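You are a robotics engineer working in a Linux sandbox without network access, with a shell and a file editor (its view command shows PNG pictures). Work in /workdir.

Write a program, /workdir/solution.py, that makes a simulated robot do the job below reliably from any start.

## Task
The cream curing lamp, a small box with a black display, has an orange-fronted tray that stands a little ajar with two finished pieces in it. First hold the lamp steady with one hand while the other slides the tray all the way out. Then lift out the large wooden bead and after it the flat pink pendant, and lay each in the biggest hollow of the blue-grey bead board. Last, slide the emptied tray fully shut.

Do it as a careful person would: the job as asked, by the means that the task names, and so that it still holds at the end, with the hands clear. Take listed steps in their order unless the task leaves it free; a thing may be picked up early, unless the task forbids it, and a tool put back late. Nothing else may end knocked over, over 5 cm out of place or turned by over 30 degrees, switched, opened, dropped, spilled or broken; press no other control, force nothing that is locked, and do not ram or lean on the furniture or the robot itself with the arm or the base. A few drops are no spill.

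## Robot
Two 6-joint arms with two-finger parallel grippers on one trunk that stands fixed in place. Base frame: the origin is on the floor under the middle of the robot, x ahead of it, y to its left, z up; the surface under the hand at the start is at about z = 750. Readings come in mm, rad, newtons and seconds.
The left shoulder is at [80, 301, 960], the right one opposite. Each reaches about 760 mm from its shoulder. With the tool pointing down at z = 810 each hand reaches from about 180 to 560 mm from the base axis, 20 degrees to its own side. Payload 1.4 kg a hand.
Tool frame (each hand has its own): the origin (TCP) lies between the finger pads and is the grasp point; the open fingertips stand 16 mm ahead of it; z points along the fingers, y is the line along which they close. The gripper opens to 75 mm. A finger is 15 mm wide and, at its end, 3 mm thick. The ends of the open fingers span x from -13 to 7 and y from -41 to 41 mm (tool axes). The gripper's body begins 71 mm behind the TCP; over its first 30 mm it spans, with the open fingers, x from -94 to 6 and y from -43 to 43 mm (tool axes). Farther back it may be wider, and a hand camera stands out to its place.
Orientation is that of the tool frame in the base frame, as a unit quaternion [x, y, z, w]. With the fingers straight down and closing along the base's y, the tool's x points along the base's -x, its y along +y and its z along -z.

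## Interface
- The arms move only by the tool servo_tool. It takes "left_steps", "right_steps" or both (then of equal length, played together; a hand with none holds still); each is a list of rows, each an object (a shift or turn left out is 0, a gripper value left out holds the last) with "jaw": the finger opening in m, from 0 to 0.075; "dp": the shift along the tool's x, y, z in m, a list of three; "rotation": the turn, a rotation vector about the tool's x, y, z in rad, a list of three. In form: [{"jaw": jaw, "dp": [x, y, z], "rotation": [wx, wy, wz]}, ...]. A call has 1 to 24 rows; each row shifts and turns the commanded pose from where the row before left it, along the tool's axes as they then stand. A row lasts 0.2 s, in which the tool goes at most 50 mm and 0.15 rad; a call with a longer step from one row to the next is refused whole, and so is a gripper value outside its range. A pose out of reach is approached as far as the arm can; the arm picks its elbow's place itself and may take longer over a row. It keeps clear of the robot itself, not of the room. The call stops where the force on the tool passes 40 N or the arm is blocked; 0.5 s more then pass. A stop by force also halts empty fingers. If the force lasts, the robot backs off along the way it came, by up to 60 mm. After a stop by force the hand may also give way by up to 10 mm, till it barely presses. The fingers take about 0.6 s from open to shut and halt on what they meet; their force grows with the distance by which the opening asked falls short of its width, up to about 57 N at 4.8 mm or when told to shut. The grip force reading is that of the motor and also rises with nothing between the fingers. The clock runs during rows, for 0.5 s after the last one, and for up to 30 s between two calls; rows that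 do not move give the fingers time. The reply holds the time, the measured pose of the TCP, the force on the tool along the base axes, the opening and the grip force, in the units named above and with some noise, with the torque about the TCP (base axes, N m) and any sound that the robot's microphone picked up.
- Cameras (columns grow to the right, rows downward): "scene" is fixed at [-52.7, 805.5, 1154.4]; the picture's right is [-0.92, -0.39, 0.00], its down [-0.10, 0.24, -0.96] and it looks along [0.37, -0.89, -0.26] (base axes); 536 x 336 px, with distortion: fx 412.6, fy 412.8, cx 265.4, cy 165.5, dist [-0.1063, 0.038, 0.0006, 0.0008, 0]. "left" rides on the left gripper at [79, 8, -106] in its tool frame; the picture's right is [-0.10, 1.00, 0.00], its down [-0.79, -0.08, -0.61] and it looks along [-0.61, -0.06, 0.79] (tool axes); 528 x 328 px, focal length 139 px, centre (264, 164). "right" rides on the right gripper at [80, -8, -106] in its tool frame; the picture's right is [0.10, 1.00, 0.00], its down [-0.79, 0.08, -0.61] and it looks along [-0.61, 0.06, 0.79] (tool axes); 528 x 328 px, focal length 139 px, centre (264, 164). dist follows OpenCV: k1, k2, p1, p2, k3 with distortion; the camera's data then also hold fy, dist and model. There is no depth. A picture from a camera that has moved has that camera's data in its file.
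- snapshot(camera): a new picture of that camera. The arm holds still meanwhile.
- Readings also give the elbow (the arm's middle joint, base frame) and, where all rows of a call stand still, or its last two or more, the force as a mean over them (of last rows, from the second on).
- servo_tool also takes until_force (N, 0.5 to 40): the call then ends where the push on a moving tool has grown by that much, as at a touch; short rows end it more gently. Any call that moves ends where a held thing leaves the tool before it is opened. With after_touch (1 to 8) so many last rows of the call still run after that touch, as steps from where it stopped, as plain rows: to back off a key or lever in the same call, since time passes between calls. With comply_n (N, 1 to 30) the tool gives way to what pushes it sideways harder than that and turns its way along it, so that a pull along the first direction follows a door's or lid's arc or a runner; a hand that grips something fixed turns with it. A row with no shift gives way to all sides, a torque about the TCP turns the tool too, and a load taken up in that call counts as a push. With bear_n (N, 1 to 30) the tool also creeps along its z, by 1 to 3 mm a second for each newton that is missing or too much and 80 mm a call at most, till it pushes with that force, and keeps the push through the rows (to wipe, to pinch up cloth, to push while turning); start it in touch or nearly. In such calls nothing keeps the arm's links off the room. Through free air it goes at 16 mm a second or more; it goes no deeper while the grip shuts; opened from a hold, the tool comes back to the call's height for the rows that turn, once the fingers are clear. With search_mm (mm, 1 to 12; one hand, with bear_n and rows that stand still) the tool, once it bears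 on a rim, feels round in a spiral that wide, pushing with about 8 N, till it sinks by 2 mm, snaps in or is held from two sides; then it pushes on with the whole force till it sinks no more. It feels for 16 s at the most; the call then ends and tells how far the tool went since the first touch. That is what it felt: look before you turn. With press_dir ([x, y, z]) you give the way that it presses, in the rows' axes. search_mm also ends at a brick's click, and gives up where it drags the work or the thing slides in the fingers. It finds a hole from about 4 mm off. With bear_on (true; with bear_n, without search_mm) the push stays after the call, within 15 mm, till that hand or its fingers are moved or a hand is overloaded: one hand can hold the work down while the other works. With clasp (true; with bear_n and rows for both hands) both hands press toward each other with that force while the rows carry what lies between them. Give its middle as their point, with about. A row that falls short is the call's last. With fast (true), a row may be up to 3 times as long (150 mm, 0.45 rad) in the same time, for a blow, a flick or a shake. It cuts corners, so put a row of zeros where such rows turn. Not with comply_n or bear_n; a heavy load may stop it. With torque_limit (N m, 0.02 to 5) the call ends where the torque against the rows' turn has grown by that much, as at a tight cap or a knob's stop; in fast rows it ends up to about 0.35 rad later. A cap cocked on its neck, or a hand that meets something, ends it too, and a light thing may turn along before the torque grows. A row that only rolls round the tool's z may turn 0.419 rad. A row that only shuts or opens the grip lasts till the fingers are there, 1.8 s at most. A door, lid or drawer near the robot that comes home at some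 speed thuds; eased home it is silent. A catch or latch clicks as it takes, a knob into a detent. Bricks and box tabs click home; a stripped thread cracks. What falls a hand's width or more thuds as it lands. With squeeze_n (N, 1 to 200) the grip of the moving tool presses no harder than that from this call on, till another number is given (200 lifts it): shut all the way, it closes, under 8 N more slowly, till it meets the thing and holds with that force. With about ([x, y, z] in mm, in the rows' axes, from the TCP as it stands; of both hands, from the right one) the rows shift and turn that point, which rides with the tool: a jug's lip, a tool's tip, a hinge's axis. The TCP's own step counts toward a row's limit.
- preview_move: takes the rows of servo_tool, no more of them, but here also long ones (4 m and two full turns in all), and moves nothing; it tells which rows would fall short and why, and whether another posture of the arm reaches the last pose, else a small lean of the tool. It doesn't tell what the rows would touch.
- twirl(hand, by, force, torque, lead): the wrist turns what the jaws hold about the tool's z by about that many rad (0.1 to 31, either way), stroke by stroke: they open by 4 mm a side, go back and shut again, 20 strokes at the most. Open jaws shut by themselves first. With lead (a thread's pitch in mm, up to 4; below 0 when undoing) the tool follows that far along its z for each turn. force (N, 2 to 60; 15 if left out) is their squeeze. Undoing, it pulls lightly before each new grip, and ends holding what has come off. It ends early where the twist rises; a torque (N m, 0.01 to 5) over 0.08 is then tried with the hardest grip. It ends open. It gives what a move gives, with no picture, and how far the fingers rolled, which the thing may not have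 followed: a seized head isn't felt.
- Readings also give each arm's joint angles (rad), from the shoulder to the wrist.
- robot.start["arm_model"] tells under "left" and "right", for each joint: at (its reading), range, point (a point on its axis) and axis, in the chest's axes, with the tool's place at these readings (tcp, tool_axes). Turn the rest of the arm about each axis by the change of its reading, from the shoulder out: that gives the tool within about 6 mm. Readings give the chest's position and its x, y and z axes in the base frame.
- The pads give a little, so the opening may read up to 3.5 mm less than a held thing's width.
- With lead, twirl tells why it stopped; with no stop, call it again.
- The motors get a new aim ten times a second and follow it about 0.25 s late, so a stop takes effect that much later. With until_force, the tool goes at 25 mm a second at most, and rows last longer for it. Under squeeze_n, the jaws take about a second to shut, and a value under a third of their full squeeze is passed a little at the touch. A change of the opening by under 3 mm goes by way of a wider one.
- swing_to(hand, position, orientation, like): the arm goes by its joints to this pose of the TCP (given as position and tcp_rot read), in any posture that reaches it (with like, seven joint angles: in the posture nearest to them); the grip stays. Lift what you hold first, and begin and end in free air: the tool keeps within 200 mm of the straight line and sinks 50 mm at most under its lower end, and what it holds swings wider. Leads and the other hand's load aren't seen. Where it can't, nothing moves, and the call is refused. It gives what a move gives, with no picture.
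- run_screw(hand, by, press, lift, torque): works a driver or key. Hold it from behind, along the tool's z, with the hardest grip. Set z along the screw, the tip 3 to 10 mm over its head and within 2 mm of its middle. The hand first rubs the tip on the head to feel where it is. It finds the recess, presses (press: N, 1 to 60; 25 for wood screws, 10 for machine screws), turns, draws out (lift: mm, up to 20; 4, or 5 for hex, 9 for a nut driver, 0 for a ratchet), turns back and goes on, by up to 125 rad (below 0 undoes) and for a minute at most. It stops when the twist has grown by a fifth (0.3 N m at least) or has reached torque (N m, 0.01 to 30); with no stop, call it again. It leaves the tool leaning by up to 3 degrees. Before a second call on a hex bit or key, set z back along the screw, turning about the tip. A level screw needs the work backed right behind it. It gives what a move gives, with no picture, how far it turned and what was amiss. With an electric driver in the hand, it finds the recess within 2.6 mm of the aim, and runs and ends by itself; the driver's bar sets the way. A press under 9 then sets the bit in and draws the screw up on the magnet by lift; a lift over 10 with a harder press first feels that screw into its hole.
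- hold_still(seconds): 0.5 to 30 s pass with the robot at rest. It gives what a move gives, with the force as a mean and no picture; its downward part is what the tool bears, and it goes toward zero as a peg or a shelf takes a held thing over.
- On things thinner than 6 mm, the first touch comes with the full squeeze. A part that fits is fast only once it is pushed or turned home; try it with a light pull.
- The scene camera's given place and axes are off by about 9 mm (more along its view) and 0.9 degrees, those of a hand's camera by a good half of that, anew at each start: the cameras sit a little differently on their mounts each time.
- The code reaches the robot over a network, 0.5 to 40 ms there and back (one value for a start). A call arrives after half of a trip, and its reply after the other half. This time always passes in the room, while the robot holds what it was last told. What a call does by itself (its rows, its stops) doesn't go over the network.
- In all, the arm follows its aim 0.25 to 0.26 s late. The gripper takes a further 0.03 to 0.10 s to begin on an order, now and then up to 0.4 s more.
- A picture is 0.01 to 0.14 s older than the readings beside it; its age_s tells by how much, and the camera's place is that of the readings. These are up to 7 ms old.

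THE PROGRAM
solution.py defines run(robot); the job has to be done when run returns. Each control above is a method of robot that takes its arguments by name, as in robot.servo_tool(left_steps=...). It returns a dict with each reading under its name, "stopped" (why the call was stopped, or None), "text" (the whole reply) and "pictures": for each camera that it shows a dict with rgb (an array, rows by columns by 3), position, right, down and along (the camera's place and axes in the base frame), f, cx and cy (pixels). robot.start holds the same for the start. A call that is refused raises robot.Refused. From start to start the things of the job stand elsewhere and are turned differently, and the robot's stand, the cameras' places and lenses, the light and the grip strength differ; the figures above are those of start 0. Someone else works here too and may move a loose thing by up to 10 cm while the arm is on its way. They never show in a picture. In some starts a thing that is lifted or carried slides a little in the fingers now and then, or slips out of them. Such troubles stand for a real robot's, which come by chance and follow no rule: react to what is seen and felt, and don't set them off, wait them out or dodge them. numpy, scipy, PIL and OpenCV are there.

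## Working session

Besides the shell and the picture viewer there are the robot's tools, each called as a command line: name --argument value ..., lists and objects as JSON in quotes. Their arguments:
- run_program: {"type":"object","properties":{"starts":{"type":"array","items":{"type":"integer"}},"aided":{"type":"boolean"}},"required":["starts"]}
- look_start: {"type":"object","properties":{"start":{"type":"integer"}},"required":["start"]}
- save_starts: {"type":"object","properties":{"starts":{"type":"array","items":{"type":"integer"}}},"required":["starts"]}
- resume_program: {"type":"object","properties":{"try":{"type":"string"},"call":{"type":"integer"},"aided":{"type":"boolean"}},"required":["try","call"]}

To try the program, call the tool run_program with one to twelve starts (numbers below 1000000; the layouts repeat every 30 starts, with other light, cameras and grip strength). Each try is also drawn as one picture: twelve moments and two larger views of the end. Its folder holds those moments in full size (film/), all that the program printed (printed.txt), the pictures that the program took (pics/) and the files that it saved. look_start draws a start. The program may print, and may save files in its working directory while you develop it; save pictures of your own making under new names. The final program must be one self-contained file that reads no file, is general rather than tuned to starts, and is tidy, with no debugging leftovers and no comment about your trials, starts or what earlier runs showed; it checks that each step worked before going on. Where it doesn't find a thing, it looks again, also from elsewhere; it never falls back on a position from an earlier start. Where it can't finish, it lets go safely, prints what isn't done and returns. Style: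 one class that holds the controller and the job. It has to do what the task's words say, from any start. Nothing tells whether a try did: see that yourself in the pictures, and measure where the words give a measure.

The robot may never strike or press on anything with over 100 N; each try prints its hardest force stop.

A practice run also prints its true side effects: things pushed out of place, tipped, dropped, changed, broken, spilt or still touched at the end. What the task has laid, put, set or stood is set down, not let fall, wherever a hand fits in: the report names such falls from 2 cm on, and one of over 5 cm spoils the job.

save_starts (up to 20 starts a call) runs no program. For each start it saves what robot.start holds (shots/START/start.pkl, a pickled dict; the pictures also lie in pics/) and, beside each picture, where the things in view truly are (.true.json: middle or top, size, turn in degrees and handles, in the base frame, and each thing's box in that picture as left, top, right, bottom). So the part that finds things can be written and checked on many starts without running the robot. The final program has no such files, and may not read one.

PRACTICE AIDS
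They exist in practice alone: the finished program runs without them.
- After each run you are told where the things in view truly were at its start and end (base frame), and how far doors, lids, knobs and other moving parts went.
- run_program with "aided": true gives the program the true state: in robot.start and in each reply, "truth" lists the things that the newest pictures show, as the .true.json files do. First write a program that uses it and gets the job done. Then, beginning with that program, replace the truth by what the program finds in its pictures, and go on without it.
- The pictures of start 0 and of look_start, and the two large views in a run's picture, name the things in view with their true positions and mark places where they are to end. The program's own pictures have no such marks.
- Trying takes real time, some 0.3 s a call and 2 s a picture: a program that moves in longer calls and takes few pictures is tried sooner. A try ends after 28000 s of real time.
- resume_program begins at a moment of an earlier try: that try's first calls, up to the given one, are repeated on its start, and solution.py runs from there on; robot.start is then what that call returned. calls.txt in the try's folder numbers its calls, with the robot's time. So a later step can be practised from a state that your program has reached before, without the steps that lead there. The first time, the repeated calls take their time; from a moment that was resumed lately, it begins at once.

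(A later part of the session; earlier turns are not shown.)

```bash
cd /workdir && cat br.sh; ls runs/051_start327; wc -l runs/051_start327/dev.txt; cut -c1-220 runs/051_start327/dev.txt | tail -150
```

```text
# run, from log index, to log index
grep -v " see \|lower \|bend\|relay\|steady" runs/$1/dev.txt | sed "s/ \['.*//; s/miss(lamp axes)/m/" | awk -v a=$2 -v b=$3 '{ if (match($0,/^\[[0-9]+/)) i=substr($0,2,RLENGTH-1)+0; if (i>=a && i<=b) print }' | cut -c1-150
calls.txt
dev.txt
film
film.png
log.pkl
moves.pkl
pics
printed.txt
solution.py
154 runs/051_start327/dev.txt
[4 t0] see right board OK 0.90/80/0.58/d3
[5 t0] see left board OK 0.79/74/0.50/d5
[11 t11] see right board OK 0.91/78/0.61/d8
[14 t16] see right lamp OK 0.90/79/0.94/d11 trav 19.7 20.0
[18 t26] see left lamp OK 0.98/86/0.93/d6 trav 20.1 20.0
[22 t31] see left lamp OK 0.94/83/0.95/d4 trav 20.5 20.0
[23 t31] plan 0.5 left [ 1.1  7.9  3.1  0.  -0.1 -0.1] [ 5.7 44.  94.6] 0.2
[28 t50] see right lamp OK 0.95/83/0.77/d5 trav 19.7 20.0
[32 t56] hold right miss(lamp axes) [-0.1  1.   0.6] F [ 0.8  2.8 11.3] slant 12.3 w 0.0
[35 t60] see left lamp OK 0.95/63/0.90/d4 trav 20.4 20.0
[38 t61] see left lamp OK 0.89/56/0.86/d1 trav 20.5 20.0
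[42 t65] hook left miss(lamp axes) [ 0.5 -0.6 -0.2] F [-0.2 -0.1  0.8] slant 5.3 w 40.0
[44 t68] under way left miss(lamp axes) [ 0.9 -3.5  0.9] F [-4.6  0.6 -1.1] slant 6.4 w 40.0
[47 t74] leaned left miss(lamp axes) [-0.8  2.8 -0.8] F [3.6 2.1 0.4] slant 8.8 w 40.0
[56 t94] see left lamp OK 0.97/85/0.91/d1 trav 94.7 95.0
[60 t98] see left lamp OK 0.97/71/0.90/d3 trav 94.3 95.0
[61 t98] see left board OK 0.79/35/0.54/d3
[62 t98] piece left pendant tray [  15.5 -115.2   14. ] loop 90.0 err [-2.7 -5.3 -3. ] 1 ['0.34 -0.00 1.08 1.00 0.01 0.26 0.02', '0.32 -0.01 0.91 0.66 0.14 0.47 0.09', '0.33 0.00 0.69 0.66 0.20 0.43 0.04']
[63 t98] piece left bead tray [ -21.8 -117.4   14. ] loop None err [-3.9 -8.2 -8.4] 1 ['0.46 -0.04 1.16 1.00 0.00 0.21 0.43', '0.28 0.01 0.96 0.56 0.00 0.44 0.10', '0.29 0.01 1.09 0.47 0.00 0.44 0.07']
[67 t108] see left lamp OK 0.97/85/0.94/d1 trav 94.4 95.0
[68 t108] relay left [490. -10.   0.] 70.0 0.7 0.4
[68 t108] relay left [520.  30.   0.] 71.99223 0.7 1.0
[68 t108] relay left [480. -60.   0.] 61.492237 2.1 0.2
[68 t108] relay left [570.  30.   0.] 74.46899 1.3 2.1
[68 t108] relay left [540.  80.   0.] 68.4845 0.6 3.6
[68 t108] relay left [540. -20.   0.] 56.43024 1.3 1.1
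[68 t108] relay left [ 450. -100.    0.] 50.45349 6.4 1.4
[68 t108] relay left [ 420. -170.    0.] 60.414738 6.1 0.4
[68 t108] carry left 1.0 0.2 0.2 [490. -10.   0.]
[70 t112] see left lamp OK 0.90/75/0.85/d8 trav 94.6 95.0
[71 t112] piece left bead tray [ -23.6 -118.8   14. ] loop None err [-1.6 -6.9 -8.3] 1 ['0.45 0.09 1.08 0.91 0.00 0.21 0.24']
[72 t112] steady right 0.2 [ 3.5 35.9 94.8] 0.2
[75 t122] see right lamp OK 0.95/75/0.85/d2 trav None 95.0
[79 t126] hold right miss(lamp axes) [-0.3  0.9  0.9] F [0.4 1.1 8.7] slant 8.2 w 0.0
[81 t126] see left lamp OK 0.95/80/0.88/d4 trav 95.1 95.0
[84 t129] see left lamp OK 0.76/62/0.89/d3 trav 93.7 95.0
[85 t129] piece left bead tray [ -22.5 -117.3   14. ] loop None err [-3.1 -7.  -8.2] 1 ['0.43 0.00 1.01 0.84 0.00 0.20 0.21', '0.42 0.14 0.33 0.62 0.00 0.28 0.42']
[89 t134] lower left miss(lamp axes) [-0.1  0.3 -3.4] F [0.  1.  0.8] slant 11.5 w 35.0
[91 t134] pick left miss(lamp axes) [-0.4 -0.5 -4.1] F [-0.9  0.3  0. ] slant 11.5 w 35.0
[93 t136] gripped left miss(lamp axes) [-0.7 -0.4 -3.3] F [ 0.5  0.1 -0. ] slant 11.5 w 17.9
[103 t159] piece left pendant -- []
[107 t163] lower left miss(lamp axes) [-1.6 -1.5 -2.7] F [ 5.  -0.7  1.4] slant 17.2 w 17.9
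[109 t164] lay left miss(lamp axes) [-0.3 -1.7 -5.6] F [13.5 -1.4  1.7] slant 17.2 w 17.9
[116 t178] see left lamp OK 0.84/67/0.96/d11 trav 96.6 95.0
[117 t178] see left board -- 0.00/0/0.00/d0
[118 t178] piece left pendant tray [  15.1 -114.    14. ] loop 90.0 err [-1.2 -6.  -2.9] 1 ['0.34 -0.00 1.00 1.00 0.02 0.26 0.02', '0.13 0.02 0.89 0.53 0.11 0.59 0.02', '0.16 0.03 0.71 0.38 0.12 0.57 0.10']
[119 t178] piece left bead table [495.  -11.1   0. ] loop None err [ -3.  -11.1  -7. ] 1 ['0.46 0.02 1.04 1.00 0.00 0.22 0.38']
[120 t178] carry right 0.4 0.2 0.3 []
[125 t192] piece right bead table [494.2  -7.2   0. ] loop None err [-3.8 -7.2 -7. ] 1 ['0.40 0.01 1.05 1.00 0.00 0.18 0.25']
[129 t196] piece right bead table [493.1  -7.8   0. ] loop None err [-4.9 -7.8 -7. ] 1 ['0.36 0.01 1.06 1.00 0.00 0.17 0.21']
[133 t201] lower right miss(lamp axes) [-0.9 -2.5 -1.1] F [1.8 2.5 2.1] slant 17.2 w 35.0
[135 t202] pick right miss(lamp axes) [-1.3 -1.6 -1.6] F [2.  3.9 0.2] slant 17.2 w 35.0
[137 t204] gripped right miss(lamp axes) [-1.3 -0.9 -1.7] F [ 0.3 -0.4  0.6] slant 17.2 w 17.9
[143 t214] see right board OK 0.90/70/0.65/d5
[144 t214] piece right pendant -- []
[147 t217] see right board OK 0.73/52/0.60/d3
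[148 t217] piece right pendant -- []
[152 t222] lower right miss(lamp axes) [-0.8 -0.3 -2.3] F [-0.5 -0.5  2. ] slant 17.2 w 17.9
[154 t222] lay right miss(lamp axes) [ 0.  -0.6 -2.9] F [-2.2 -1.5 -0.5] slant 17.2 w 17.9
[160 t230] see right lamp -- 0.00/0/0.00/d0 trav None 95.0
[161 t230] see right board OK 0.89/67/0.60/d4
[162 t230] piece right pendant -- []
[163 t230] piece right bead big hollow [-20.2  44.9   4. ] loop None err [-13.   -8.1  -7.4] 1 ['0.44 -0.10 1.15 1.00 0.00 0.21 0.40']
[167 t237] see left lamp OK 0.92/59/0.00/d7 trav 94.8 95.0
[168 t237] see left board -- 0.50/0/0.00/d0
[169 t237] piece left bead -- []
[170 t237] piece left pendant tray [  15.4 -113.7   14. ] loop 90.0 err [-1.2 -6.  -2.3] 1 ['0.36 0.00 1.06 1.00 0.01 0.29 0.01', '0.21 0.02 0.99 0.50 0.11 0.55 0.04', '0.28 0.01 1.01 0.56 0.11 0.49 0.05']
[174 t246] see left lamp OK 0.96/65/0.00/d4 trav 93.2 95.0
[175 t246] relay left [500.   0.   0.] 69.922485 1.8 1.7
[175 t246] relay left [530.  40.   0.] 70.94574 1.6 2.4
[175 t246] relay left [490. -50.   0.] 59.92249 3.1 1.1
[175 t246] relay left [460. -90.   0.] 50.937992 6.7 2.3
[175 t246] relay left [550. -10.   0.] 54.976738 2.0 2.6
[175 t246] relay left [ 430. -130.    0.] 43.937992 8.4 1.2
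[175 t246] carry left 3.5 1.3 0.4 [500.   0.   0.]
[177 t252] see left lamp OK 0.70/52/0.00/d12 trav 95.3 95.0
[178 t252] piece left pendant tray [  14.7 -116.8   14. ] loop 90.0 err [ 1.6 -3.4 -3.2] 1 ['0.32 -0.01 1.05 1.00 0.01 0.27 0.01']
[179 t252] steady right 0.3 [-8.1 39.9 94.8] 0.2
[181 t257] see right lamp OK 0.91/73/0.92/d7 trav 97.0 95.0
[186 t267] hold right miss(lamp axes) [0.3 1.7 1.1] F [ 0.1 -1.   6.7] slant 8.6 w 0.0
[188 t267] see left lamp -- 0.68/50/0.00/d7 trav None 95.0
[191 t269] see left lamp -- 0.72/37/0.00/d7g trav None 95.0
[192 t269] piece left pendant -- ['0.35 -0.01 1.02 0.97 0.05 0.29 0.01']
[196 t276] lower left miss(lamp axes) [ 1.6  0.7 -3.6] F [-0.  -0.1  1.9] slant 22.9 w 43.1
[198 t277] lower left miss(lamp axes) [ 0.1  0.3 -0.7] F [1.6 0.1 2.6] slant 22.9 w 43.1
[200 t278] pick left miss(lamp axes) [ 1.2 -0.5 -2.3] F [-1.  -0.5 -1.6] slant 22.9 w 43.1
[202 t281] gripped left miss(lamp axes) [ 1.5  0.2 -2.3] F [1.1 0.1 0.5] slant 22.9 w 4.2
>>> Trouble: the fingers missed the pendant.
[213 t301] see left lamp OK 0.97/65/0.90/d4 trav 91.8 92.7
[214 t301] see left board -- 0.72/14/0.00/d1
[215 t301] piece left bead -- []
[216 t301] piece left pendant tray [  23.8 -114.8   14. ] loop 70.0 err [-0.1 -3.6 -2.9] 1 ['0.34 0.00 1.10 1.00 0.01 0.26 0.02', '0.24 -0.01 0.73 0.72 0.16 0.40 0.16', '0.26 -0.00 0.78 0.75 0.22 0.43 0.17']
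[220 t313] see left lamp OK 0.93/74/0.96/d4 trav 93.4 92.7
[221 t313] relay left [490. -10.   0.] 73.89924 3.0 1.6
[221 t313] relay left [470. -60.   0.] 66.93024 4.5 1.0
[221 t313] relay left [ 440. -100.    0.] 54.49224 8.8 1.6
[221 t313] relay left [490.  40.   0.] 48.94574 5.1 4.9
[221 t313] relay left [530. -40.   0.] 54.961243 5.1 2.9
[221 t313] relay left [ 430. -150.    0.] 47.99225 9.5 1.4
[221 t313] carry left 4.6 2.5 0.2 [490. -10.   0.]
[223 t319] see left lamp OK 0.98/58/0.89/d2 trav 93.1 92.7
[224 t319] piece left pendant tray [  22.7 -114.6   14. ] loop 80.0 err [ 1.1 -4.5 -3. ] 1 ['0.28 0.01 0.93 1.00 0.02 0.24 0.02']
[225 t319] steady right 0.4 [ 8.9 44.3 94.7] 0.2
[228 t329] see right lamp OK 0.94/83/0.84/d2 trav None 92.7
[233 t338] hold right miss(lamp axes) [0.1 1.7 1. ] F [0.  2.1 6.9] slant 10.2 w 0.0
[235 t338] see left lamp OK 0.96/57/0.90/d2 trav 93.6 92.7
[238 t340] see left lamp OK 0.78/42/0.88/d1 trav 92.8 92.7
[239 t340] piece left pendant tray [  22.2 -114.7   14. ] loop 340.0 err [ 1.5 -4.3 -3.1] 1 ['0.29 -0.02 0.91 1.00 0.01 0.25 0.03']
[243 t345] lower left miss(lamp axes) [0.2 1.3 0.1] F [1.3 1.9 1.1] slant 11.5 w 43.7
[245 t346] pick left miss(lamp axes) [ 0.6  1.3 -0.6] F [ 1.1 -0.4  0.9] slant 11.5 w 43.7
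[247 t348] gripped left miss(lamp axes) [ 1.6  0.8 -0.5] F [ 1.7 -0.1  0.6] slant 11.5 w 25.8
[257 t372] piece left bead big hollow [-13.7  66.7   4. ] loop None err [-19.9 -30.2  -7.4] 1 ['0.35 -0.10 1.06 0.97 0.00 0.16 0.18', '0.28 0.26 1.26 0.25 0.00 0.12 0.03']
[265 t380] lower left miss(lamp axes) [ 0.4 -1.  -0.4] F [11.6 -0.9  2.6] slant 17.2 w 25.8
[267 t381] lay left miss(lamp axes) [ 0.4 -0.7 -0.4] F [-1.3 -1.  -1.2] slant 17.2 w 25.8
[275 t395] see left lamp OK 0.78/63/0.96/d7 trav 93.6 92.3
[276 t395] see left board -- 0.00/0/0.00/d0
[277 t395] piece left bead -- []
[278 t395] piece left pendant table [489.6  -8.8   0. ] loop 190.0 err [ 0.6 -8.8 -2. ] 1 ['0.35 -0.01 1.05 1.00 0.00 0.28 0.01']
[279 t395] carry right 2.0 1.0 0.3 []
[284 t409] piece right pendant table [488.9  -7.5   0. ] loop 190.0 err [-0.1 -7.5 -2. ] 1 ['0.25 -0.01 0.92 1.00 0.00 0.20 0.02']
[288 t413] piece right pendant table [488.9  -7.2   0. ] loop 190.0 err [-0.1 -7.2 -2. ] 1 ['0.33 -0.00 0.97 1.00 0.01 0.27 0.02']
[292 t419] lower right miss(lamp axes) [-0.3 -2.   0.3] F [2.4 5.2 1.2] slant 17.2 w 43.4
[294 t420] pick right miss(lamp axes) [-1.5 -1.8 -0.1] F [ 1.5  2.9 -0.6] slant 17.2 w 43.4
[296 t422] gripped right miss(lamp axes) [-0.2 -1.9 -0.2] F [-0.6 -0.7  0.1] slant 17.2 w 25.8
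[302 t433] see right board OK 0.93/78/0.63/d9
[303 t433] piece right bead big hollow [-21.7  44.5   4. ] loop None err [-10.8  -8.7  -7.6] 1 ['0.35 -0.10 1.10 1.00 0.00 0.17 0.19', '0.27 -0.10 0.66 0.62 0.00 0.22 0.07', '0.33 -0.10 0.66 0.56 0.00 0.19 0.14']
[306 t435] see right board OK 0.96/67/0.62/d6
[307 t435] piece right bead big hollow [-21.3  44.3   4. ] loop None err [-11.1  -8.8  -7.5] 1 ['0.30 -0.10 1.09 0.91 0.00 0.14 0.18', '0.26 -0.10 0.67 0.66 0.00 0.14 0.21', '0.21 -0.10 0.41 0.66 0.00 0.17 0.10']
[312 t441] lower right miss(lamp axes) [-0.3  0.1 -0.5] F [0.8 1.1 3.2] slant 11.5 w 25.8
[314 t442] lay right miss(lamp axes) [-1.3  0.  -0.5] F [2.7 0.1 1.6] slant 11.5 w 25.8
[320 t448] see right lamp -- 0.00/0/0.00/d0 trav None 92.3
[321 t448] see right board OK 0.90/76/0.58/d6
[322 t448] piece right bead big hollow [-21.1  44.1   4. ] loop None err [-11.1  -8.4  -7.5] 1 ['0.35 -0.10 1.12 1.00 0.00 0.17 0.28', '0.27 -0.10 0.46 0.97 0.00 0.17 0.18']
[323 t448] piece right pendant big hollow [19.8 43.4  4. ] loop 20.0 err [-8.  -6.1 -1.9] 1 ['0.36 -0.10 1.19 1.00 0.03 0.26 0.01', '-0.01 -0.10 1.02 1.00 0.04 0.16 0.29']
[328 t459] see left lamp OK 0.98/82/0.94/d4 trav 92.1 92.3
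[329 t459] shut plan 0.4 left [-19.6  38.1   3.1  -0.   -0.3  -0.1   0. ]
[329 t459] shut plan 9.3 right [45.1 39.5  0.1  0.1  0.1 -0.2 -0.3]
[331 t463] see left lamp OK 0.87/77/0.88/d5 trav 92.9 92.3
[336 t472] front left miss(lamp axes) [-0.3 -2.  -1.4] F [0.2 0.3 0.8] slant 16.9 w 0.0
[340 t482] leaned left miss(lamp axes) [-0.3 -1.3  1.8] F [-2.5 -2.2 -1.3] slant 16.8 w 0.0
[345 t490] see left lamp OK 0.94/83/0.95/d13 trav -0.7 -0.0
[350 t501] see right lamp -- 0.00/0/0.00/d0 trav None -0.0
[351 t501] see right board OK 0.90/69/0.59/d2
[352 t501] piece right pendant big hollow [20.6 43.5  4. ] loop 20.0 err [-9.  -6.  -1.9] 1 ['0.35 -0.10 1.11 1.00 0.02 0.25 0.01']
[353 t501] piece right bead big hollow [-20.5  44.6   4. ] loop None err [-12.   -8.7  -7.5] 1 ['0.42 -0.10 1.12 1.00 0.00 0.19 0.40', '0.20 -0.10 0.45 0.91 0.00 0.13 0.26']
[356 t503] see right lamp OK 0.71/63/0.88/d3 trav None -0.0
[357 t503] see right board OK 0.89/74/0.60/d2
[358 t503] piece right bead big hollow [-21.3  44.8   4. ] loop None err [-11.4  -8.4  -7.5] 1 ['0.40 -0.10 1.13 1.00 0.00 0.18 0.29', '0.21 -0.10 0.43 0.88 0.00 0.14 0.21']
[359 t503] piece right pendant big hollow [19.9 43.8  4. ] loop 20.0 err [-8.5 -5.8 -1.9] 1 ['0.33 -0.10 1.16 1.00 0.03 0.25 0.02']
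>>> The job is done.
```

```bash
cd /workdir && cat src/g_piece.py
```

```text
    # ------------------------------------------------------------ the pieces

    def in_tray(self):
        return resting("tray", "lamp", 0, -10 - self.travel, TRAY_FLOOR)

    def see_other(self, view, name):
        """Keep track of the piece that is not the named one, which may have shifted on what it lies on."""
        for other in set(PIECES) - {name}:
            last = self.pieces.get(other, self.in_tray())
            place = self.see_piece(view, other, self.where(last), 90)
            if place and place.on == last.on and place.thing in view.fitted:
                self.pieces[other] = place

    def look_for(self, name, around, distance, radius, eyes):
        """Look at a place from a new side; where the piece lies if it shows within the radius, else None."""
        view = self.look_at(self.free_hands(), [self.where(around) + [0, 0, 4]], distance, eyes)
        eyes.append(self.eye(view)[:3, 3])
        for thing in ("lamp", "board"):
            self.observe(view, thing, search=thing == around.thing)
        self.see_other(view, name)
        place = self.see_piece(view, name, self.where(around), radius)
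        if place and place.on == "table":
            place.room = self.table_room(view, self.where(place), 150, PIECES[name].width + 3)
        return place

    def find_piece(self, name):
        """Look for a piece where it was last, then in the tray and the hollow, then farther and farther round."""
        last, eyes = self.pieces.get(name, self.in_tray()), []
        place = self.look_for(name, last, 200, 70, eyes)
        x, y, _ = self.where(last)
        rings = [(x + out * np.cos(angle), y + out * np.sin(angle)) for out in (150, 320) for angle in np.arange(6) * 60 * DEG]
        for around in [last, self.in_tray(), resting("big hollow", "board", 0, 45, HOLLOW_FLOOR)] + [
                resting("table", "table", x, y, 0) for x, y in rings if 150 < x < 750 and abs(y) < 650]:
            if place is None:
                glimpse = self.look_for(name, around, 270, 200, eyes)
                place = glimpse and self.look_for(name, glimpse, 200, 25, [])
        if place is None:
            raise RuntimeError(f"the {name} was not found")
        self.pieces[name] = place
        return place

    def grasp(self, place, yaw, lean, lift=0.0):
        """The tool with its fingertips on either side of a place, so far above what the piece rests on."""
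        x, y, z = self.where(place)
        return tool_pose(x, y, z + TIP_RADIUS + lift, yaw, lean)

    def finger_room(self, name, place, points):
        """Least distance of finger points from all that stands higher than a place."""
        gaps = [np.full(points.shape[:-2], 99.0)]
        if place.on != "lamp top":
            gaps += self.lamp_gap(points, 0, self.travel)
        if place.on == "tray":
            there = local(self.frame("lamp"), points)
            inside = -box_distance(there, slid(block(PAN_FLOOR, -99, 99), self.travel))
            gaps.append(np.maximum(inside, there[..., 2] - PAN[1, 2]).min(-1))
        if place.on in ("big hollow", "small hollow", "table"):
            there = local(self.frame("board"), points)
            inside = [-box_distance(there, block(area, -99, 99)) for area in [BIG_HOLLOW, *SMALL_HOLLOWS]]
            gaps.append(np.max([box_distance(there, block(BOARD, 0, BOARD_TOP)), *inside], 0).min(-1))
        for other in set(self.pieces) - {name}:
            centre = self.where(self.pieces[other]) + [0, 0, 4]
            gaps.append(np.linalg.norm(points - centre, axis=-1).min(-1) - PIECES[other].width / 2)
        return np.min(gaps, 0)

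    def grasps(self, hand, name, places):
        """The ways for a hand to have a piece between its fingers at the places: the best heading for each lean."""
        found = []
        for place in places:
            point = self.where(place)
            x, y = point[:2] - self.arms[hand].base
            turns = np.arange(-110, 111, 10)[:, None] * DEG
            yaws = np.arctan2(y, x) + turns
            goal = self.grasp(place, yaws, LEANS)
            cost = np.maximum(self.strain(hand, goal, self.travel), self.strain(hand, raised(goal)))
            cost += 1.5 * LEANS ** 2 + 0.2 * turns ** 2
            fingers = carry(goal, finger_points(PIECES[name].width + 16).reshape(-1, 3))
            room = self.finger_room(name, place, fingers)
            cost += 0.35 * crowding(np.maximum(room, 0), 8) + 0.6 * np.maximum(-room, 0)
            if place.room:
                cost += 0.3 * crowding(np.maximum(place.room(fingers), fingers[..., 2] - TABLE - 55).min(-1), 25)
            for above in (raised(goal), pose(z=30) @ goal):
                cost += 0.7 * self.hidden(point + [0, 0, 4], (above @ self.mounts[hand])[..., :3, 3])
            if place.loop is not None:
                loop = self.frame(place.thing)[:3, :2] @ [np.cos(place.loop), np.sin(place.loop)]
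                cost += 35 * np.maximum(np.abs(goal[..., :3, 1] @ loop) - 0.7, 0) ** 2
            for closing in self.failed_grasps:
                cost += 1.5 * (goal[..., :3, 1] @ closing) ** 12
            found += [SimpleNamespace(cost=cost[k, j], hand=hand, place=place, yaw=yaws[k, 0], lean=LEANS[j])
                      for j, k in enumerate(cost.argmin(0)) if cost[k, j] < COST_LIMIT]
        return found

    def is_free(self, name, place, room):
        """Whether the other piece is at least that far from a place."""
        return all(np.linalg.norm(self.where(place) - self.where(self.pieces[other])) > room for other in set(self.pieces) - {name})

    def hollow_places(self, name):
        """Places on the big hollow's floor that leave room for, or are clear of, the other piece."""
        spots = [(-30, 44), (-20, 44), (20, 44), (30, 44), (-8, 40), (8, 40), (-38, 32), (38, 56), (38, 32), (-38, 56)]
        places = [resting("big hollow", "board", x, y, HOLLOW_FLOOR) for x, y in spots]
        return [place for place in places if self.is_free(name, place, 35)][:4]

    def relay_places(self):
        """Bare spots of the table that both hands reach."""
        middle = np.array([420.0, 0.0, TABLE])
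        view = self.look_at(self.free_hands(), [middle], 330)
        self.observe(view, "lamp", search=False)
        table_room = self.table_room(view, middle, 300)
        points = middle + np.mgrid[-170:171:10, -170:171:10, 0:1].reshape(3, -1).T
        room = table_room(points)
        for thing, box in (("lamp", LAMP_BODY + [[0, -25 - self.travel, 0], [0, 0, 0]]), ("board", block(BOARD, 0, BOARD_TOP))):
            room = np.minimum(room, box_distance(local(self.frame(thing), points), box))
        reach = np.max([np.linalg.norm(points[:, :2] - arm.base, axis=1) for arm in self.arms.values()], 0)
        score = np.where(room > 32, np.minimum(room, 70) - 0.3 * np.maximum(reach, 490), -np.inf)
        places = []
        while len(places) < 8 and np.isfinite(score.max()):
            best = points[score.argmax()]
            places.append(resting("table", "table", *best[:2], 0))
            places[-1].room = table_room
            score[np.linalg.norm(points - best, axis=1) < 45] = -np.inf
        return places

    def pair(self, picks, lays):
        """The cheapest pick and lay that one hand can join without tilting the piece much; its cost is infinite if none can."""
        pairs = [SimpleNamespace(cost=pick.cost + lay.cost + 12 * (pick.lean - lay.lean) ** 2, pick=pick, lay=lay)
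                 for pick in picks for lay in lays if pick.hand == lay.hand and abs(pick.lean - lay.lean) < 0.45]
        return min(pairs, key=lambda pair: pair.cost, default=SimpleNamespace(cost=np.inf, pick=None, lay=None))

    def plan_carry(self, name):
        """How to pick a piece up, and the spot of the table for a change of hands if no hand serves both ends well."""
        place = self.pieces[name]
        picks = [pick for hand in HANDS for pick in self.grasps(hand, name, [place])]
        lays = [lay for hand in HANDS for lay in self.grasps(hand, name, self.hollow_places(name))]
        # A touch on the tray rocks the light lamp and tugs at its cord, so the other hand needs room to steady it.
        for pick in picks if place.on == "tray" else []:
            hold = self.plan_hold(OTHER[pick.hand], self.grasp(place, pick.yaw, pick.lean)[None])[1]
            pick.cost += hold / 2 if hold < HOLD_LIMIT - 1 else COST_LIMIT
        direct = self.pair(picks, lays)
        plans = [(direct.cost, direct.pick, [])]
        if direct.pick is None or direct.pick.cost > 0.75 * COST_LIMIT and place.on == "tray":
            for spot in self.relay_places():
                there = [grasp for hand in HANDS for grasp in self.grasps(hand, name, [spot])]
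                room = spot.room(self.where(spot)[None])[0]
                for hand in HANDS:
                    first = self.pair([pick for pick in picks if pick.hand == hand], there)
                    second = self.pair(there, [lay for lay in lays if lay.hand != hand])
                    plans.append((first.cost + second.cost + 0.6 * crowding(room, 70), first.pick, [spot]))
                    if np.isfinite(first.cost + second.cost): self.say('relay', hand, spot.at, room, first.cost, second.cost)  #DEV
        cost, pick, relay = min(plans, key=lambda plan: plan[0])
        if np.isinf(cost):
            raise RuntimeError(f"no hand can bring the {name} to the hollow")
        self.say('carry', pick.hand, cost, pick.cost, pick.lean, relay and relay[0].at)  #DEV
        return pick, relay

    def aim_anew(self, name, pick):
        """Correct a pick by a new picture of the hand's own camera; true if that shows the piece."""
        view, before = self.snapshot(pick.hand), self.where(pick.place)
        if pick.place.thing != "table":
            self.observe(view, pick.place.thing, search=False)
        eye, plane = self.eye(view), pose(*before) @ pose(z=PIECES[name].middle)
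        sight = (plane[:3, 3] - eye[:3, 3]) / np.linalg.norm(plane[:3, 3] - eye[:3, 3])
        place = self.see_piece(view, name, before, 24)
        colour, valid, _ = plan_view(view, np.linalg.solve(eye, plane), PIECES[name].radius, 1.5, view.channels[name])
        hidden = self.hidden(plane[:3, 3], eye[:3, 3]) or self.veiled(view, name, pick.place)
        if place is None and (hidden or np.mean((colour > 0.15) | ~valid) > 0.3):
            return False
        if place is None or np.linalg.norm(self.where(place) - before) > 14:
            raise RuntimeError(f"the {name} is no longer where it was")
        # A flat view tells less of the distance along it.
        along = sight * [1, 1, 0] / np.hypot(*sight[:2])
        doubt = max(1 - 2 * sight[2] ** 2, 0) * along * ((self.where(place) - before) @ along)
        place.at -= doubt @ self.frame(place.thing)[:3, :3]
        place.room = pick.place.room
        self.pieces[name] = pick.place = place
        return True

    def lower(self, hand, goal, lift):
        """Come down in shrinking steps to so far above a goal, and rest there without pressing."""
        self.move(hand, pose(z=lift + 6) @ goal, 4)
        for _ in range(3):
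            if -self.miss(hand, goal)[2] > lift + 1.0:
                self.move(hand, pose(z=lift) @ goal, 1.5)
                self.note2('lower', hand, goal)  #DEV
        self.relax(hand)

    def pick_up(self, name):
        pick, relay = self.plan_carry(name)
        hand, piece = pick.hand, PIECES[name]
        self.failed_grasps = self.failed_grasps[-3:] + [self.grasp(pick.place, pick.yaw, pick.lean)[:3, 1]]
        self.park(OTHER[hand])
        self.go(hand, raised(self.grasp(pick.place, pick.yaw, pick.lean)), jaw=75)
        if not self.aim_anew(name, pick) and pick.place.thing != "table":
            self.stays(pick.place.thing, hand)
        # Grip higher if the lamp is not steadied, and lower after a miss.
        steady = pick.place.on != "tray" or self.steady_lamp(OTHER[hand], self.grasp(pick.place, pick.yaw, pick.lean))
        lift = piece.lift + 0.7 * (not steady) - (len(self.failed_grasps) - 1) * (2.0 if pick.place.on == "table" else 0.8)
        self.move(hand, self.grasp(pick.place, pick.yaw, pick.lean, 36), 12, jaw=piece.width + 16)
        self.aim_anew(name, pick)
        self.move(hand, self.grasp(pick.place, pick.yaw, pick.lean, 20), 6, tolerance=2)
        goal = self.grasp(pick.place, pick.yaw, pick.lean)
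        self.lower(hand, goal, lift)
        self.note2('pick', hand, goal)  #DEV
        self.laid.discard(name)
        shut = self.grip(hand, 0, squeeze_n=SQUEEZE)
        self.note2('gripped', hand, goal)  #DEV
        if not (shut and 0.55 * piece.width < self.jaws[hand] < piece.width + 8):
            self.grip(hand, piece.width + 16)
            raise RuntimeError(f"the fingers missed the {name}")
        self.failed_grasps = []
        self.held = SimpleNamespace(name=name, hand=hand, lean=pick.lean, cost=0.0, elsewhere=relay or [pick.place],
                                    lift=np.clip(-self.miss(hand, goal)[2], 0, 6), leeway=7.0)
        self.move(hand, self.grasp(pick.place, pick.yaw, pick.lean, 20), 5)
        self.rise(hand)
        self.check_hold()
        self.park(OTHER[hand])

    def check_hold(self):
        """If the fingers have shut on nothing, note that the piece has fallen from where the hand is."""
        held = self.held
        if held and self.jaws[held.hand] < 0.4 * PIECES[held.name].width:
            x, y, _ = carry(self.tool(held.hand), TIP)
            self.pieces[held.name] = self.resting_place([x, y, TABLE + 999], [x, y, TABLE], held.name)
            self.held = None
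            raise RuntimeError(f"the {held.name} slipped out of the fingers")

    def lay_down(self, places):
        """Set the held piece down at one of the places; false if the hand reaches none of them."""
        name, hand = self.held.name, self.held.hand
        lay = self.pair([self.held], self.grasps(hand, name, places)).lay
        if lay is None:
            return False
        self.park(OTHER[hand])
        self.go(hand, raised(self.grasp(lay.place, lay.yaw, lay.lean)))
        if lay.place.thing != "table":
            self.see_other(self.stays(lay.place.thing, hand), name)
        self.move(hand, self.grasp(lay.place, lay.yaw, lay.lean, 36), 12)
        view = self.snapshot(hand)
        if lay.place.thing != "table" and not self.observe(view, lay.place.thing, search=False):
            self.stays(lay.place.thing, hand)
        self.see_other(view, name)
        if not self.is_free(name, lay.place, 28):
            raise RuntimeError(f"the place for the {name} is taken")
        self.move(hand, self.grasp(lay.place, lay.yaw, lay.lean, 20), 6, tolerance=2.5)
        goal = self.grasp(lay.place, lay.yaw, lay.lean)
        self.lower(hand, goal, self.held.lift)
        self.note2('lay', hand, goal)  #DEV
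        self.check_hold()
        # The height of bare table is known less well than that of a thing in view.
        if -self.miss(hand, goal)[2] > self.held.lift + self.held.leeway + 7 * (lay.place.on == "table"):
            self.held.leeway += 4
            raise RuntimeError(f"the {name} has come down on something")
        self.grip(hand, PIECES[name].width + 12)
        self.pieces[name], self.held = lay.place, None
        self.laid.add(name)
        self.move(hand, pose(z=20) @ goal, 6)
        self.rise(hand)
        return True

    def bring(self, name):
        """Take a piece toward the big hollow unless it has been laid there and is seen there; true in that case."""
        if self.held is None:
            place = self.find_piece(name)
            if name in self.laid and place.on == "big hollow" and within(BIG_FLOOR, *place.at[:2], -4):
                return True
            self.pick_up(name)
        else:
            self.see_other(self.inspect("board"), name)
        if not self.lay_down(self.hollow_places(name)) and not self.lay_down(self.held.elsewhere):
            raise RuntimeError(f"there is nowhere to set the {name} down")
        return False

    def let_go(self):
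        """Set a piece that is still held down where it came from or on bare table; true once the hands are empty."""
        return self.held is None or self.lay_down(self.held.elsewhere + self.relay_places())

    # ------------------------------------------------------------ the job

    def recover(self):
        """After a trouble, let the arms come to rest, lift both hands clear and take command of them afresh."""
        self.call("hold_still", seconds=1.5)
        self.attempt(self.check_hold)
        for hand in HANDS:
            self.attempt(self.rise, hand)
        self.command = dict.fromkeys(HANDS)

    def attempt(self, action, *arguments):
        """The action's result, or None after a trouble, which is told."""
        try:
            return action(*arguments)
        except (RuntimeError, ValueError, self.robot.Refused) as trouble:
            print(f"Trouble: {trouble}.")
            return None

    def achieve(self, tries, step, *arguments):
        """Repeat a step, which looks first and acts if it must, till it finds its aim met."""
        for _ in range(tries):
            met = self.attempt(step, *arguments)
            if met:
                return True
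            if met is None:
                self.recover()
            if self.jammed:
                break
        return False

    def run(self):
        steps = [("find the lamp and the board", 2, self.find_things), ("slide the tray out", 6, self.open_tray),
                 ("lay the bead in the big hollow", 12, self.bring, "bead"),
                 ("lay the pendant in the big hollow", 12, self.bring, "pendant"), ("shut the tray", 6, self.shut_tray),
                 *((f"see that the {name} still lies in the big hollow", 6, self.bring, name) for name in PIECES)]
        while steps and self.achieve(*steps[0][1:]):
            steps.pop(0)
        self.achieve(4, self.let_go)
        for hand in HANDS:
            self.attempt(self.park, hand)
        print("Not done: " + "; ".join(step[0] for step in steps) + "." if steps else "The job is done.")
```

View /workdir/runs/051_start327/film.png

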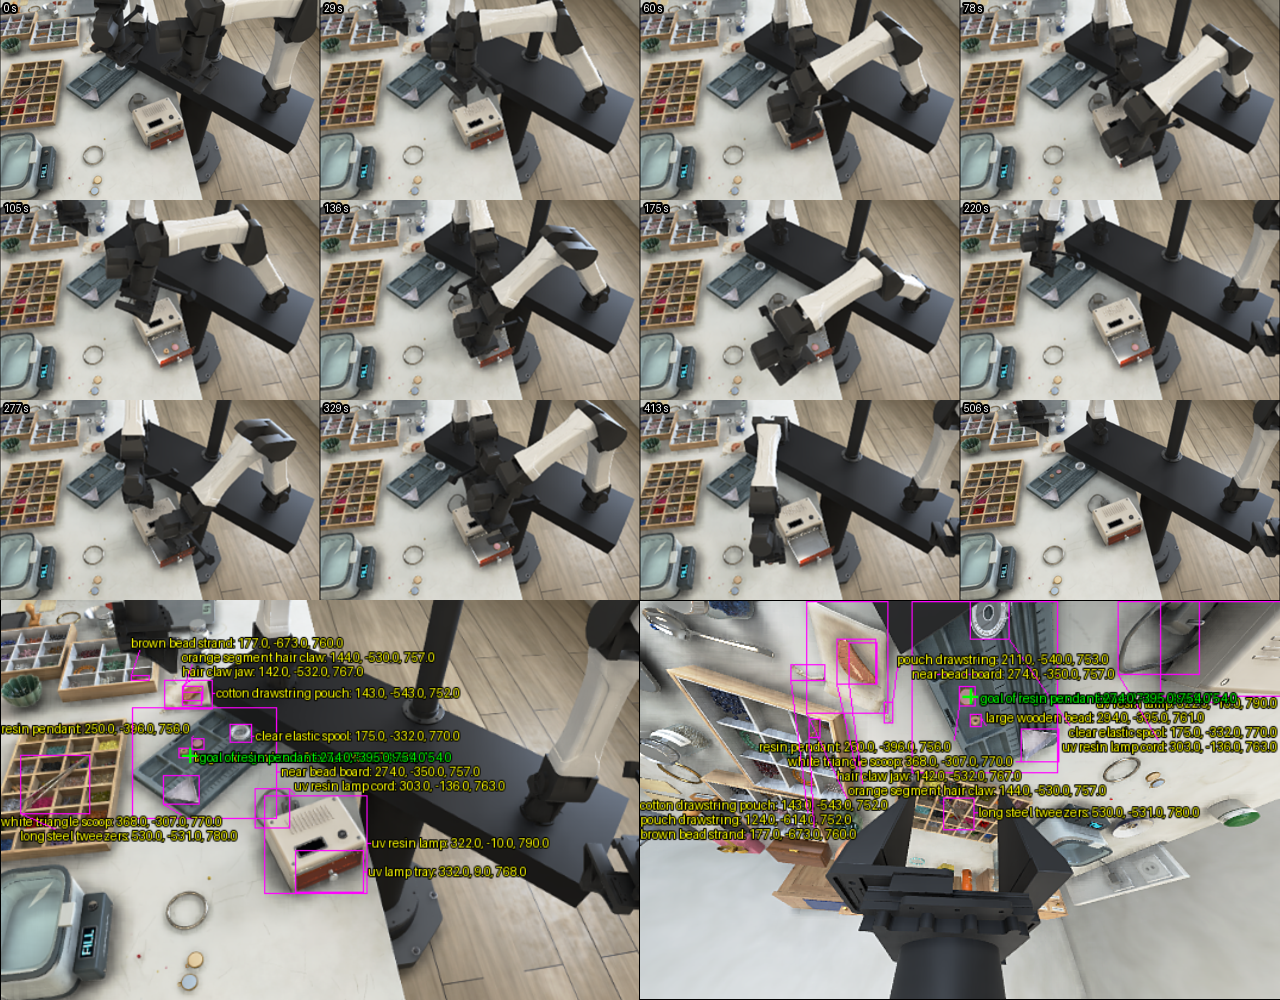

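```bash
cd /workdir && cat offline.py | head -60; cat dev.py
```

```text
import sys,pickle,glob,os,time,json
import numpy as np, cv2
from types import SimpleNamespace
from mont import mont
np.set_printoptions(suppress=True,precision=1,linewidth=220)
src=''.join(open(f).read() for f in sorted(glob.glob('/workdir/src/[a-y]_*.py')))
os.makedirs(f'/tmp/j{os.getpid()}',exist_ok=True); open(f'/tmp/j{os.getpid()}/job_all.py','w').write(src); sys.path.insert(0,f'/tmp/j{os.getpid()}')
from job_all import *
import job_all
def tr(T,n): return [t for t in T if t['name']==n][0]
def true_frames(T):
    out={}
    for k,n in(('lamp','uv resin lamp'),('board','near bead board')):
        t=[t for t in T if t['name']==n]
        if t: out[k]=pose(*t[0]['centre'][:2],750,t[0]['yaw']*DEG)
    return out
def err(J,k,F):
    v=J.state[STATE[k]]; return np.r_[v[:3]-F[k][:3,3],wrap(v[3]-np.arctan2(F[k][1,0],F[k][0,0]))/DEG,v[4:]/DEG]
def draw(view,fits,s=2):
    im=view.picture['rgb'].copy(); im[view.free<.5]=(im[view.free<.5]*.6+[60,0,0]).astype(np.uint8)
    im=cv2.resize(im,None,fx=s,fy=s,interpolation=cv2.INTER_CUBIC)
    for thing,f in fits:
        eye=local(f.frame,(0,0,0)); O=[o for _,o,_ in (lamp_outline if thing=='lamp' else board_outline)(eye,True)]
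        if f.travel is not None: O.append(panel_outline(eye,f.travel))
        for x in (project(view.picture,carry(f.frame,np.vstack(O)[:,:3]))+.5)*s:
            if abs(x).max()<5000: cv2.circle(im,(int(x[0]),int(x[1])),1,(0,255,0),-1)
    return im
def replay(run):
    log=pickle.load(open(f'/workdir/runs/{run}/log.pkl','rb'))
    J=TrayJob(SimpleNamespace(start=log[0][2]))
    for i,(n,k,r) in enumerate(log):
        J.read(r)
        for c,p in r.get('pictures',{}).items(): yield J,i,J.make_view(c,p),r
def entries(run):
    """yield J,i,kind,args,reply,last view with the logged filter state"""
    log=pickle.load(open(f'/workdir/runs/{run}/log.pkl','rb'))
    J=TrayJob(SimpleNamespace(start=log[0][2])); last=None; J.truth=[]
    for i,(n,k,r) in enumerate(log):
        if n in('state','note','piece'):
            J.state=r['state'].copy(); J.travel=r['travel']; J.covariance=r['cov'].copy(); J.found=set(r['found'])
        else:
            J.read(r)
            for c,p in r.get('pictures',{}).items():
                st=J.state.copy(),J.covariance.copy(); last=J.make_view(c,p); J.state,J.covariance=st; J.truth=r.get('truth',[])
        yield J,i,n,k,r,last


import pickle, traceback, builtins
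np.set_printoptions(suppress=True, precision=1, linewidth=200)
DEVLOG=open('dev.txt','w')
def dprint(*a): builtins.print(*a,file=DEVLOG,flush=True)
def print(*a): builtins.print(*a); dprint('>>>',*a)
class Logged:
    def __init__(s, r): s.r=r; s.start=r.start; s.Refused=r.Refused; s.log=[('start',{},r.start)]; s.truth={}; s.moves=[]; s.now=[]; s.take(r.start)
    def take(s,r):
        if r.get('pictures'): s.now=r.get('truth',[]) or []
        for t in r.get('truth',[]) or []: s.truth[t['name']]=t
    def __getattr__(s,n):
        def f(**k):
            r=getattr(s.r,n)(**k); s.log.append((n,k,r)); s.take(r)
            if r.get('stopped') or 'sound' in r['text'] or 'short' in r['text']: dprint('  !!',len(s.log)-1,n,r.get('stopped'),[l for l in r['text'].split('\n') if not l.startswith(('left_','right_','chest','time','truth'))][:4])
            return r
        return f
class DevJob(TrayJob):
    def say(s,*a): dprint('[%d t%.0f]'%(len(s.robot.log)-1,s.readings['time_s']),*[round(float(x),1) if isinstance(x,float) else x for x in a])
    def snap(s): return {'state':s.state.copy(),'travel':s.travel,'cov':s.covariance.copy(),'found':set(s.found)}
    def note(s,view,thing,fit):
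        s.say('see',view.camera,thing,'OK' if fit else '--',' '.join('%.2f/%d/%.2f/d%.0f%s'%(f.quality,f.support,f.likeness,f.d2,'g'*int(f.grazing)) for f in s.fits if f is fit or f is s.fits[0]),*(('trav',fit and fit.travel and float(fit.travel),s.robot.truth.get('uv lamp tray',{}).get('now')) if thing=='lamp' else ()))
        s.robot.log.append(('state',{'thing':thing,'ok':bool(fit)},s.snap()))
    def note2(s,tag,hand,goal):
        s.say(tag,hand,'miss(lamp axes)',s.miss(hand,goal)@s.frame('lamp')[:3,:3],'F',np.array(s.readings[hand+'_contact_force'])@s.frame('lamp')[:3,:3],'slant',slant(goal)/DEG,'w',s.jaws[hand])
        s.robot.log.append(('note',{'tag':tag,'hand':hand},{'goal':goal,'tool':s.tool(hand),**s.snap()}))
    def note4(s,hand,before,path,slack):
        s.robot.moves.append(dict(i=len(s.robot.log)-1,hand=hand,q0=before[0],c0=before[1],s0=before[2],path=path,slack=slack,q=s.joints[hand],c=s.command[hand],s=s.sides[hand],off=s.offsets(hand).copy(),held=bool(s.holds(hand)),lamp=s.frame('lamp')))
    def note3(s,view,name,place,places,near,radius):
        T=[np.array(t['centre']) for t in s.robot.now if t['name']==('large wooden bead' if name=='bead' else 'resin pendant')]
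        e=min([s.where(place)-t for t in T],key=np.linalg.norm) if place and T else None
        sh=[' '.join('%.2f'%x for x in h[1:]) for h in getattr(view,'shapes',[]) if h[0]==name]
        s.say('piece',view.camera,name,*((place.on,place.at,'loop',place.loop and place.loop/DEG,'err',e,len(places)) if place else ('--',)),sh[:3])
        s.robot.log.append(('piece',{'name':name,'near':near,'radius':radius,'place':place and vars(place).copy()},s.snap()))
def run(robot):
    R=Logged(robot); J=DevJob(R)
    try: dev_main(J)
    except Exception: print(traceback.format_exc())
    finally: pickle.dump(R.log,open('log.pkl','wb')); pickle.dump(R.moves,open('moves.pkl','wb'))
```

```bash
cd /workdir && for r in 051_start323 051_start314; do echo == $r; grep -v "relay " runs/$r/dev.txt | sed "s/miss(lamp axes)/m/" | grep -B16 -A6 ">>> Trouble" | cut -c1-170; done
```

```text
== 051_start323
[150 t217] see left lamp OK 0.87/70/0.96/d2 trav 97.2 95.0
[153 t219] see left lamp OK 0.77/62/0.92/d4 trav None 95.0
[154 t219] piece left pendant tray [  14.5 -117.    14. ] loop 50.0 err [-8.3  0.1 -4. ] 1 ['0.34 -0.01 1.02 1.00 0.02 0.29 0.04']
[161 t226] lower left m [-1.   0.6 -0.6] F [2.2 1.6 1.2] slant 17.2 w 42.9
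[163 t227] pick left m [ 0.4  1.9 -0.8] F [-4.3 -0.7  0.6] slant 17.2 w 42.9
[165 t229] gripped left m [ 0.1  1.  -0.7] F [ 2.6  0.5 -0.2] slant 17.2 w 25.6
[174 t249] piece left bead big hollow [24.2 31.5  4. ] loop None err [-24.6 -14.   -7.2] 1 ['0.37 -0.10 1.00 0.97 0.00 0.18 0.23']
[178 t253] lower left m [ 0.7  1.4 -1.6] F [5.4 2.2 1.3] slant 22.9 w 25.6
[180 t254] lay left m [ 0.7  1.4 -1.6] F [5.1 2.5 0.9] slant 22.9 w 25.6
[187 t262] see left lamp -- 0.75/10/0.00/d6 trav None 95.0
[188 t262] see left board OK 0.86/58/0.44/d13
[189 t262] piece left bead big hollow [24.  41.2  4. ] loop None err [-18.5  -5.8  -7.2] 1 ['0.40 -0.10 1.04 1.00 0.00 0.19 0.25']
[190 t262] piece left pendant table [ 420.  -108.4    0. ] loop 140.0 err [-10.   -3.4  -2. ] 1 ['0.34 -0.02 1.05 1.00 0.01 0.28 0.01']
[191 t262] carry right 9.9 1.5 0.2 []
[194 t273] piece right pendant table [ 415.6 -110.5    0. ] loop 140.0 err [-14.4  -5.5  -2. ] 1 ['0.28 -0.02 0.90 1.00 0.02 0.23 0.02']
[197 t275] piece right pendant -- []
>>> Trouble: the pendant is no longer where it was.
[203 t283] see right lamp -- 0.00/0/0.00/d0 trav None 95.0
[204 t283] see right board OK 1.00/26/0.00/d2
[205 t283] piece right bead -- ['0.03 0.02 0.95 0.22 0.00 0.01 0.04']
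[206 t283] piece right pendant table [467.1 -62.5   0. ] loop 140.0 err [-12.9  -7.5  -2. ] 1 ['0.26 -0.01 0.94 1.00 0.02 0.20 0.02']
[207 t283] carry right 10.8 1.5 0.2 []
[210 t288] piece right pendant table [466.3 -58.3   0. ] loop 140.0 err [-13.7  -3.3  -2. ] 1 ['0.28 -0.01 0.95 1.00 0.01 0.23 0.02']
[213 t290] piece right pendant table [465.4 -57.3   0. ] loop 140.0 err [-14.6  -2.3  -2. ] 1 ['0.34 -0.01 1.01 1.00 0.02 0.28 0.02']
[217 t296] lower right m [ 0.3  1.7 -0.7] F [-0.3  0.2  1.5] slant 11.5 w 43.2
[219 t297] lower right m [ 0.3 -0.7  3. ] F [-1.3  7.5  1.7] slant 11.5 w 43.2
[221 t298] pick right m [-0.2  1.1  1.6] F [-0.5 -1.3  1. ] slant 11.5 w 43.2
[223 t301] gripped right m [0.4 0.4 1.1] F [ 0.7 -4.1  2.2] slant 11.5 w 0.0
>>> Trouble: the fingers missed the pendant.
[230 t310] see right lamp OK 0.99/44/0.00/d9 trav 97.2 95.0
[231 t310] see right board OK 0.94/31/0.00/d0
[232 t310] piece right bead big hollow [19.9 39.9  4. ] loop None err [-22.4  -4.7  -7.2] 1 ['0.37 -0.10 1.05 1.00 0.00 0.18 0.26']
[233 t310] piece right pendant table [476.9 -55.6   0. ] loop 140.0 err [-9.1 -6.6 -2. ] 1 ['0.29 -0.01 1.07 1.00 0.00 0.22 0.01', '0.15 -0.00 0.51 0.56 0.15 0.43 0.33']
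[234 t310] carry right 10.8 1.8 0.2 []
[237 t318] piece right pendant table [473.4 -55.4   0. ] loop 140.0 err [-12.6  -6.4  -2. ] 1 ['0.28 -0.01 0.97 1.00 0.01 0.23 0.02']
== 051_start314
[140 t185] see right lamp OK 0.91/52/0.00/d4 trav 96.6 95.0
[141 t185] see right board -- 1.00/2/0.00/d0
[142 t185] piece right bead -- []
[143 t185] piece right pendant tray [  14.4 -115.7   14. ] loop 90.0 err [ 5. 13. -1.] 1 ['0.33 -0.03 1.08 1.00 0.01 0.24 0.01', '0.26 -0.01 0.90 0.72 0.18 0.33 0.05', '0
[144 t185] carry right 3.1 1.5 0.4 []
[148 t198] see right lamp OK 0.76/54/0.97/d7 trav 96.2 95.0
[149 t198] piece right pendant tray [  15.4 -114.5   14. ] loop 90.0 err [ 6.6 12.3 -0.9] 1 ['0.23 -0.01 0.92 1.00 0.00 0.15 0.02']
[150 t198] steady left 1.1 [-31.5  37.6  94.8] 0.3
[153 t205] see left lamp OK 0.95/82/0.93/d12 trav 96.5 95.0
[157 t209] hold left m [-0.7  0.2 -1.3] F [-6.7 -5.5  3.6] slant 18.2 w 0.0
[160 t211] see right lamp OK 0.66/47/0.95/d5 trav 95.4 95.0
[163 t214] see right lamp -- 0.73/30/0.00/d4g trav None 95.0
[164 t214] piece right pendant -- ['0.35 0.01 0.88 0.94 0.11 0.27 0.02']
[172 t223] lower right m [ 1.   2.7 -0.9] F [ 0.6 -1.5  2.2] slant 22.9 w 42.9
[174 t224] pick right m [ 1.   2.7 -0.9] F [0.2 0.9 0.1] slant 22.9 w 42.9
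[176 t227] gripped right m [ 1.   0.4 -3.2] F [-0.2  1.8  0.5] slant 22.9 w 0.0
>>> Trouble: the fingers missed the pendant.
[186 t245] see left lamp OK 0.93/74/0.81/d2 trav 89.4 88.3
[187 t245] see left board OK 0.90/44/0.52/d9
[188 t245] piece left bead -- []
[189 t245] piece left pendant tray [   7.9 -104.6   14. ] loop 130.0 err [ 4.8 12.3 -1.1] 1 ['0.35 0.00 1.08 1.00 0.01 0.27 0.03', '0.20 -0.03 0.68 0.72 0.19 0.45 0.19', 
[190 t245] carry right 4.3 2.6 0.5 []
[193 t260] see right lamp OK 0.73/47/0.93/d3 trav 88.7 88.3
```

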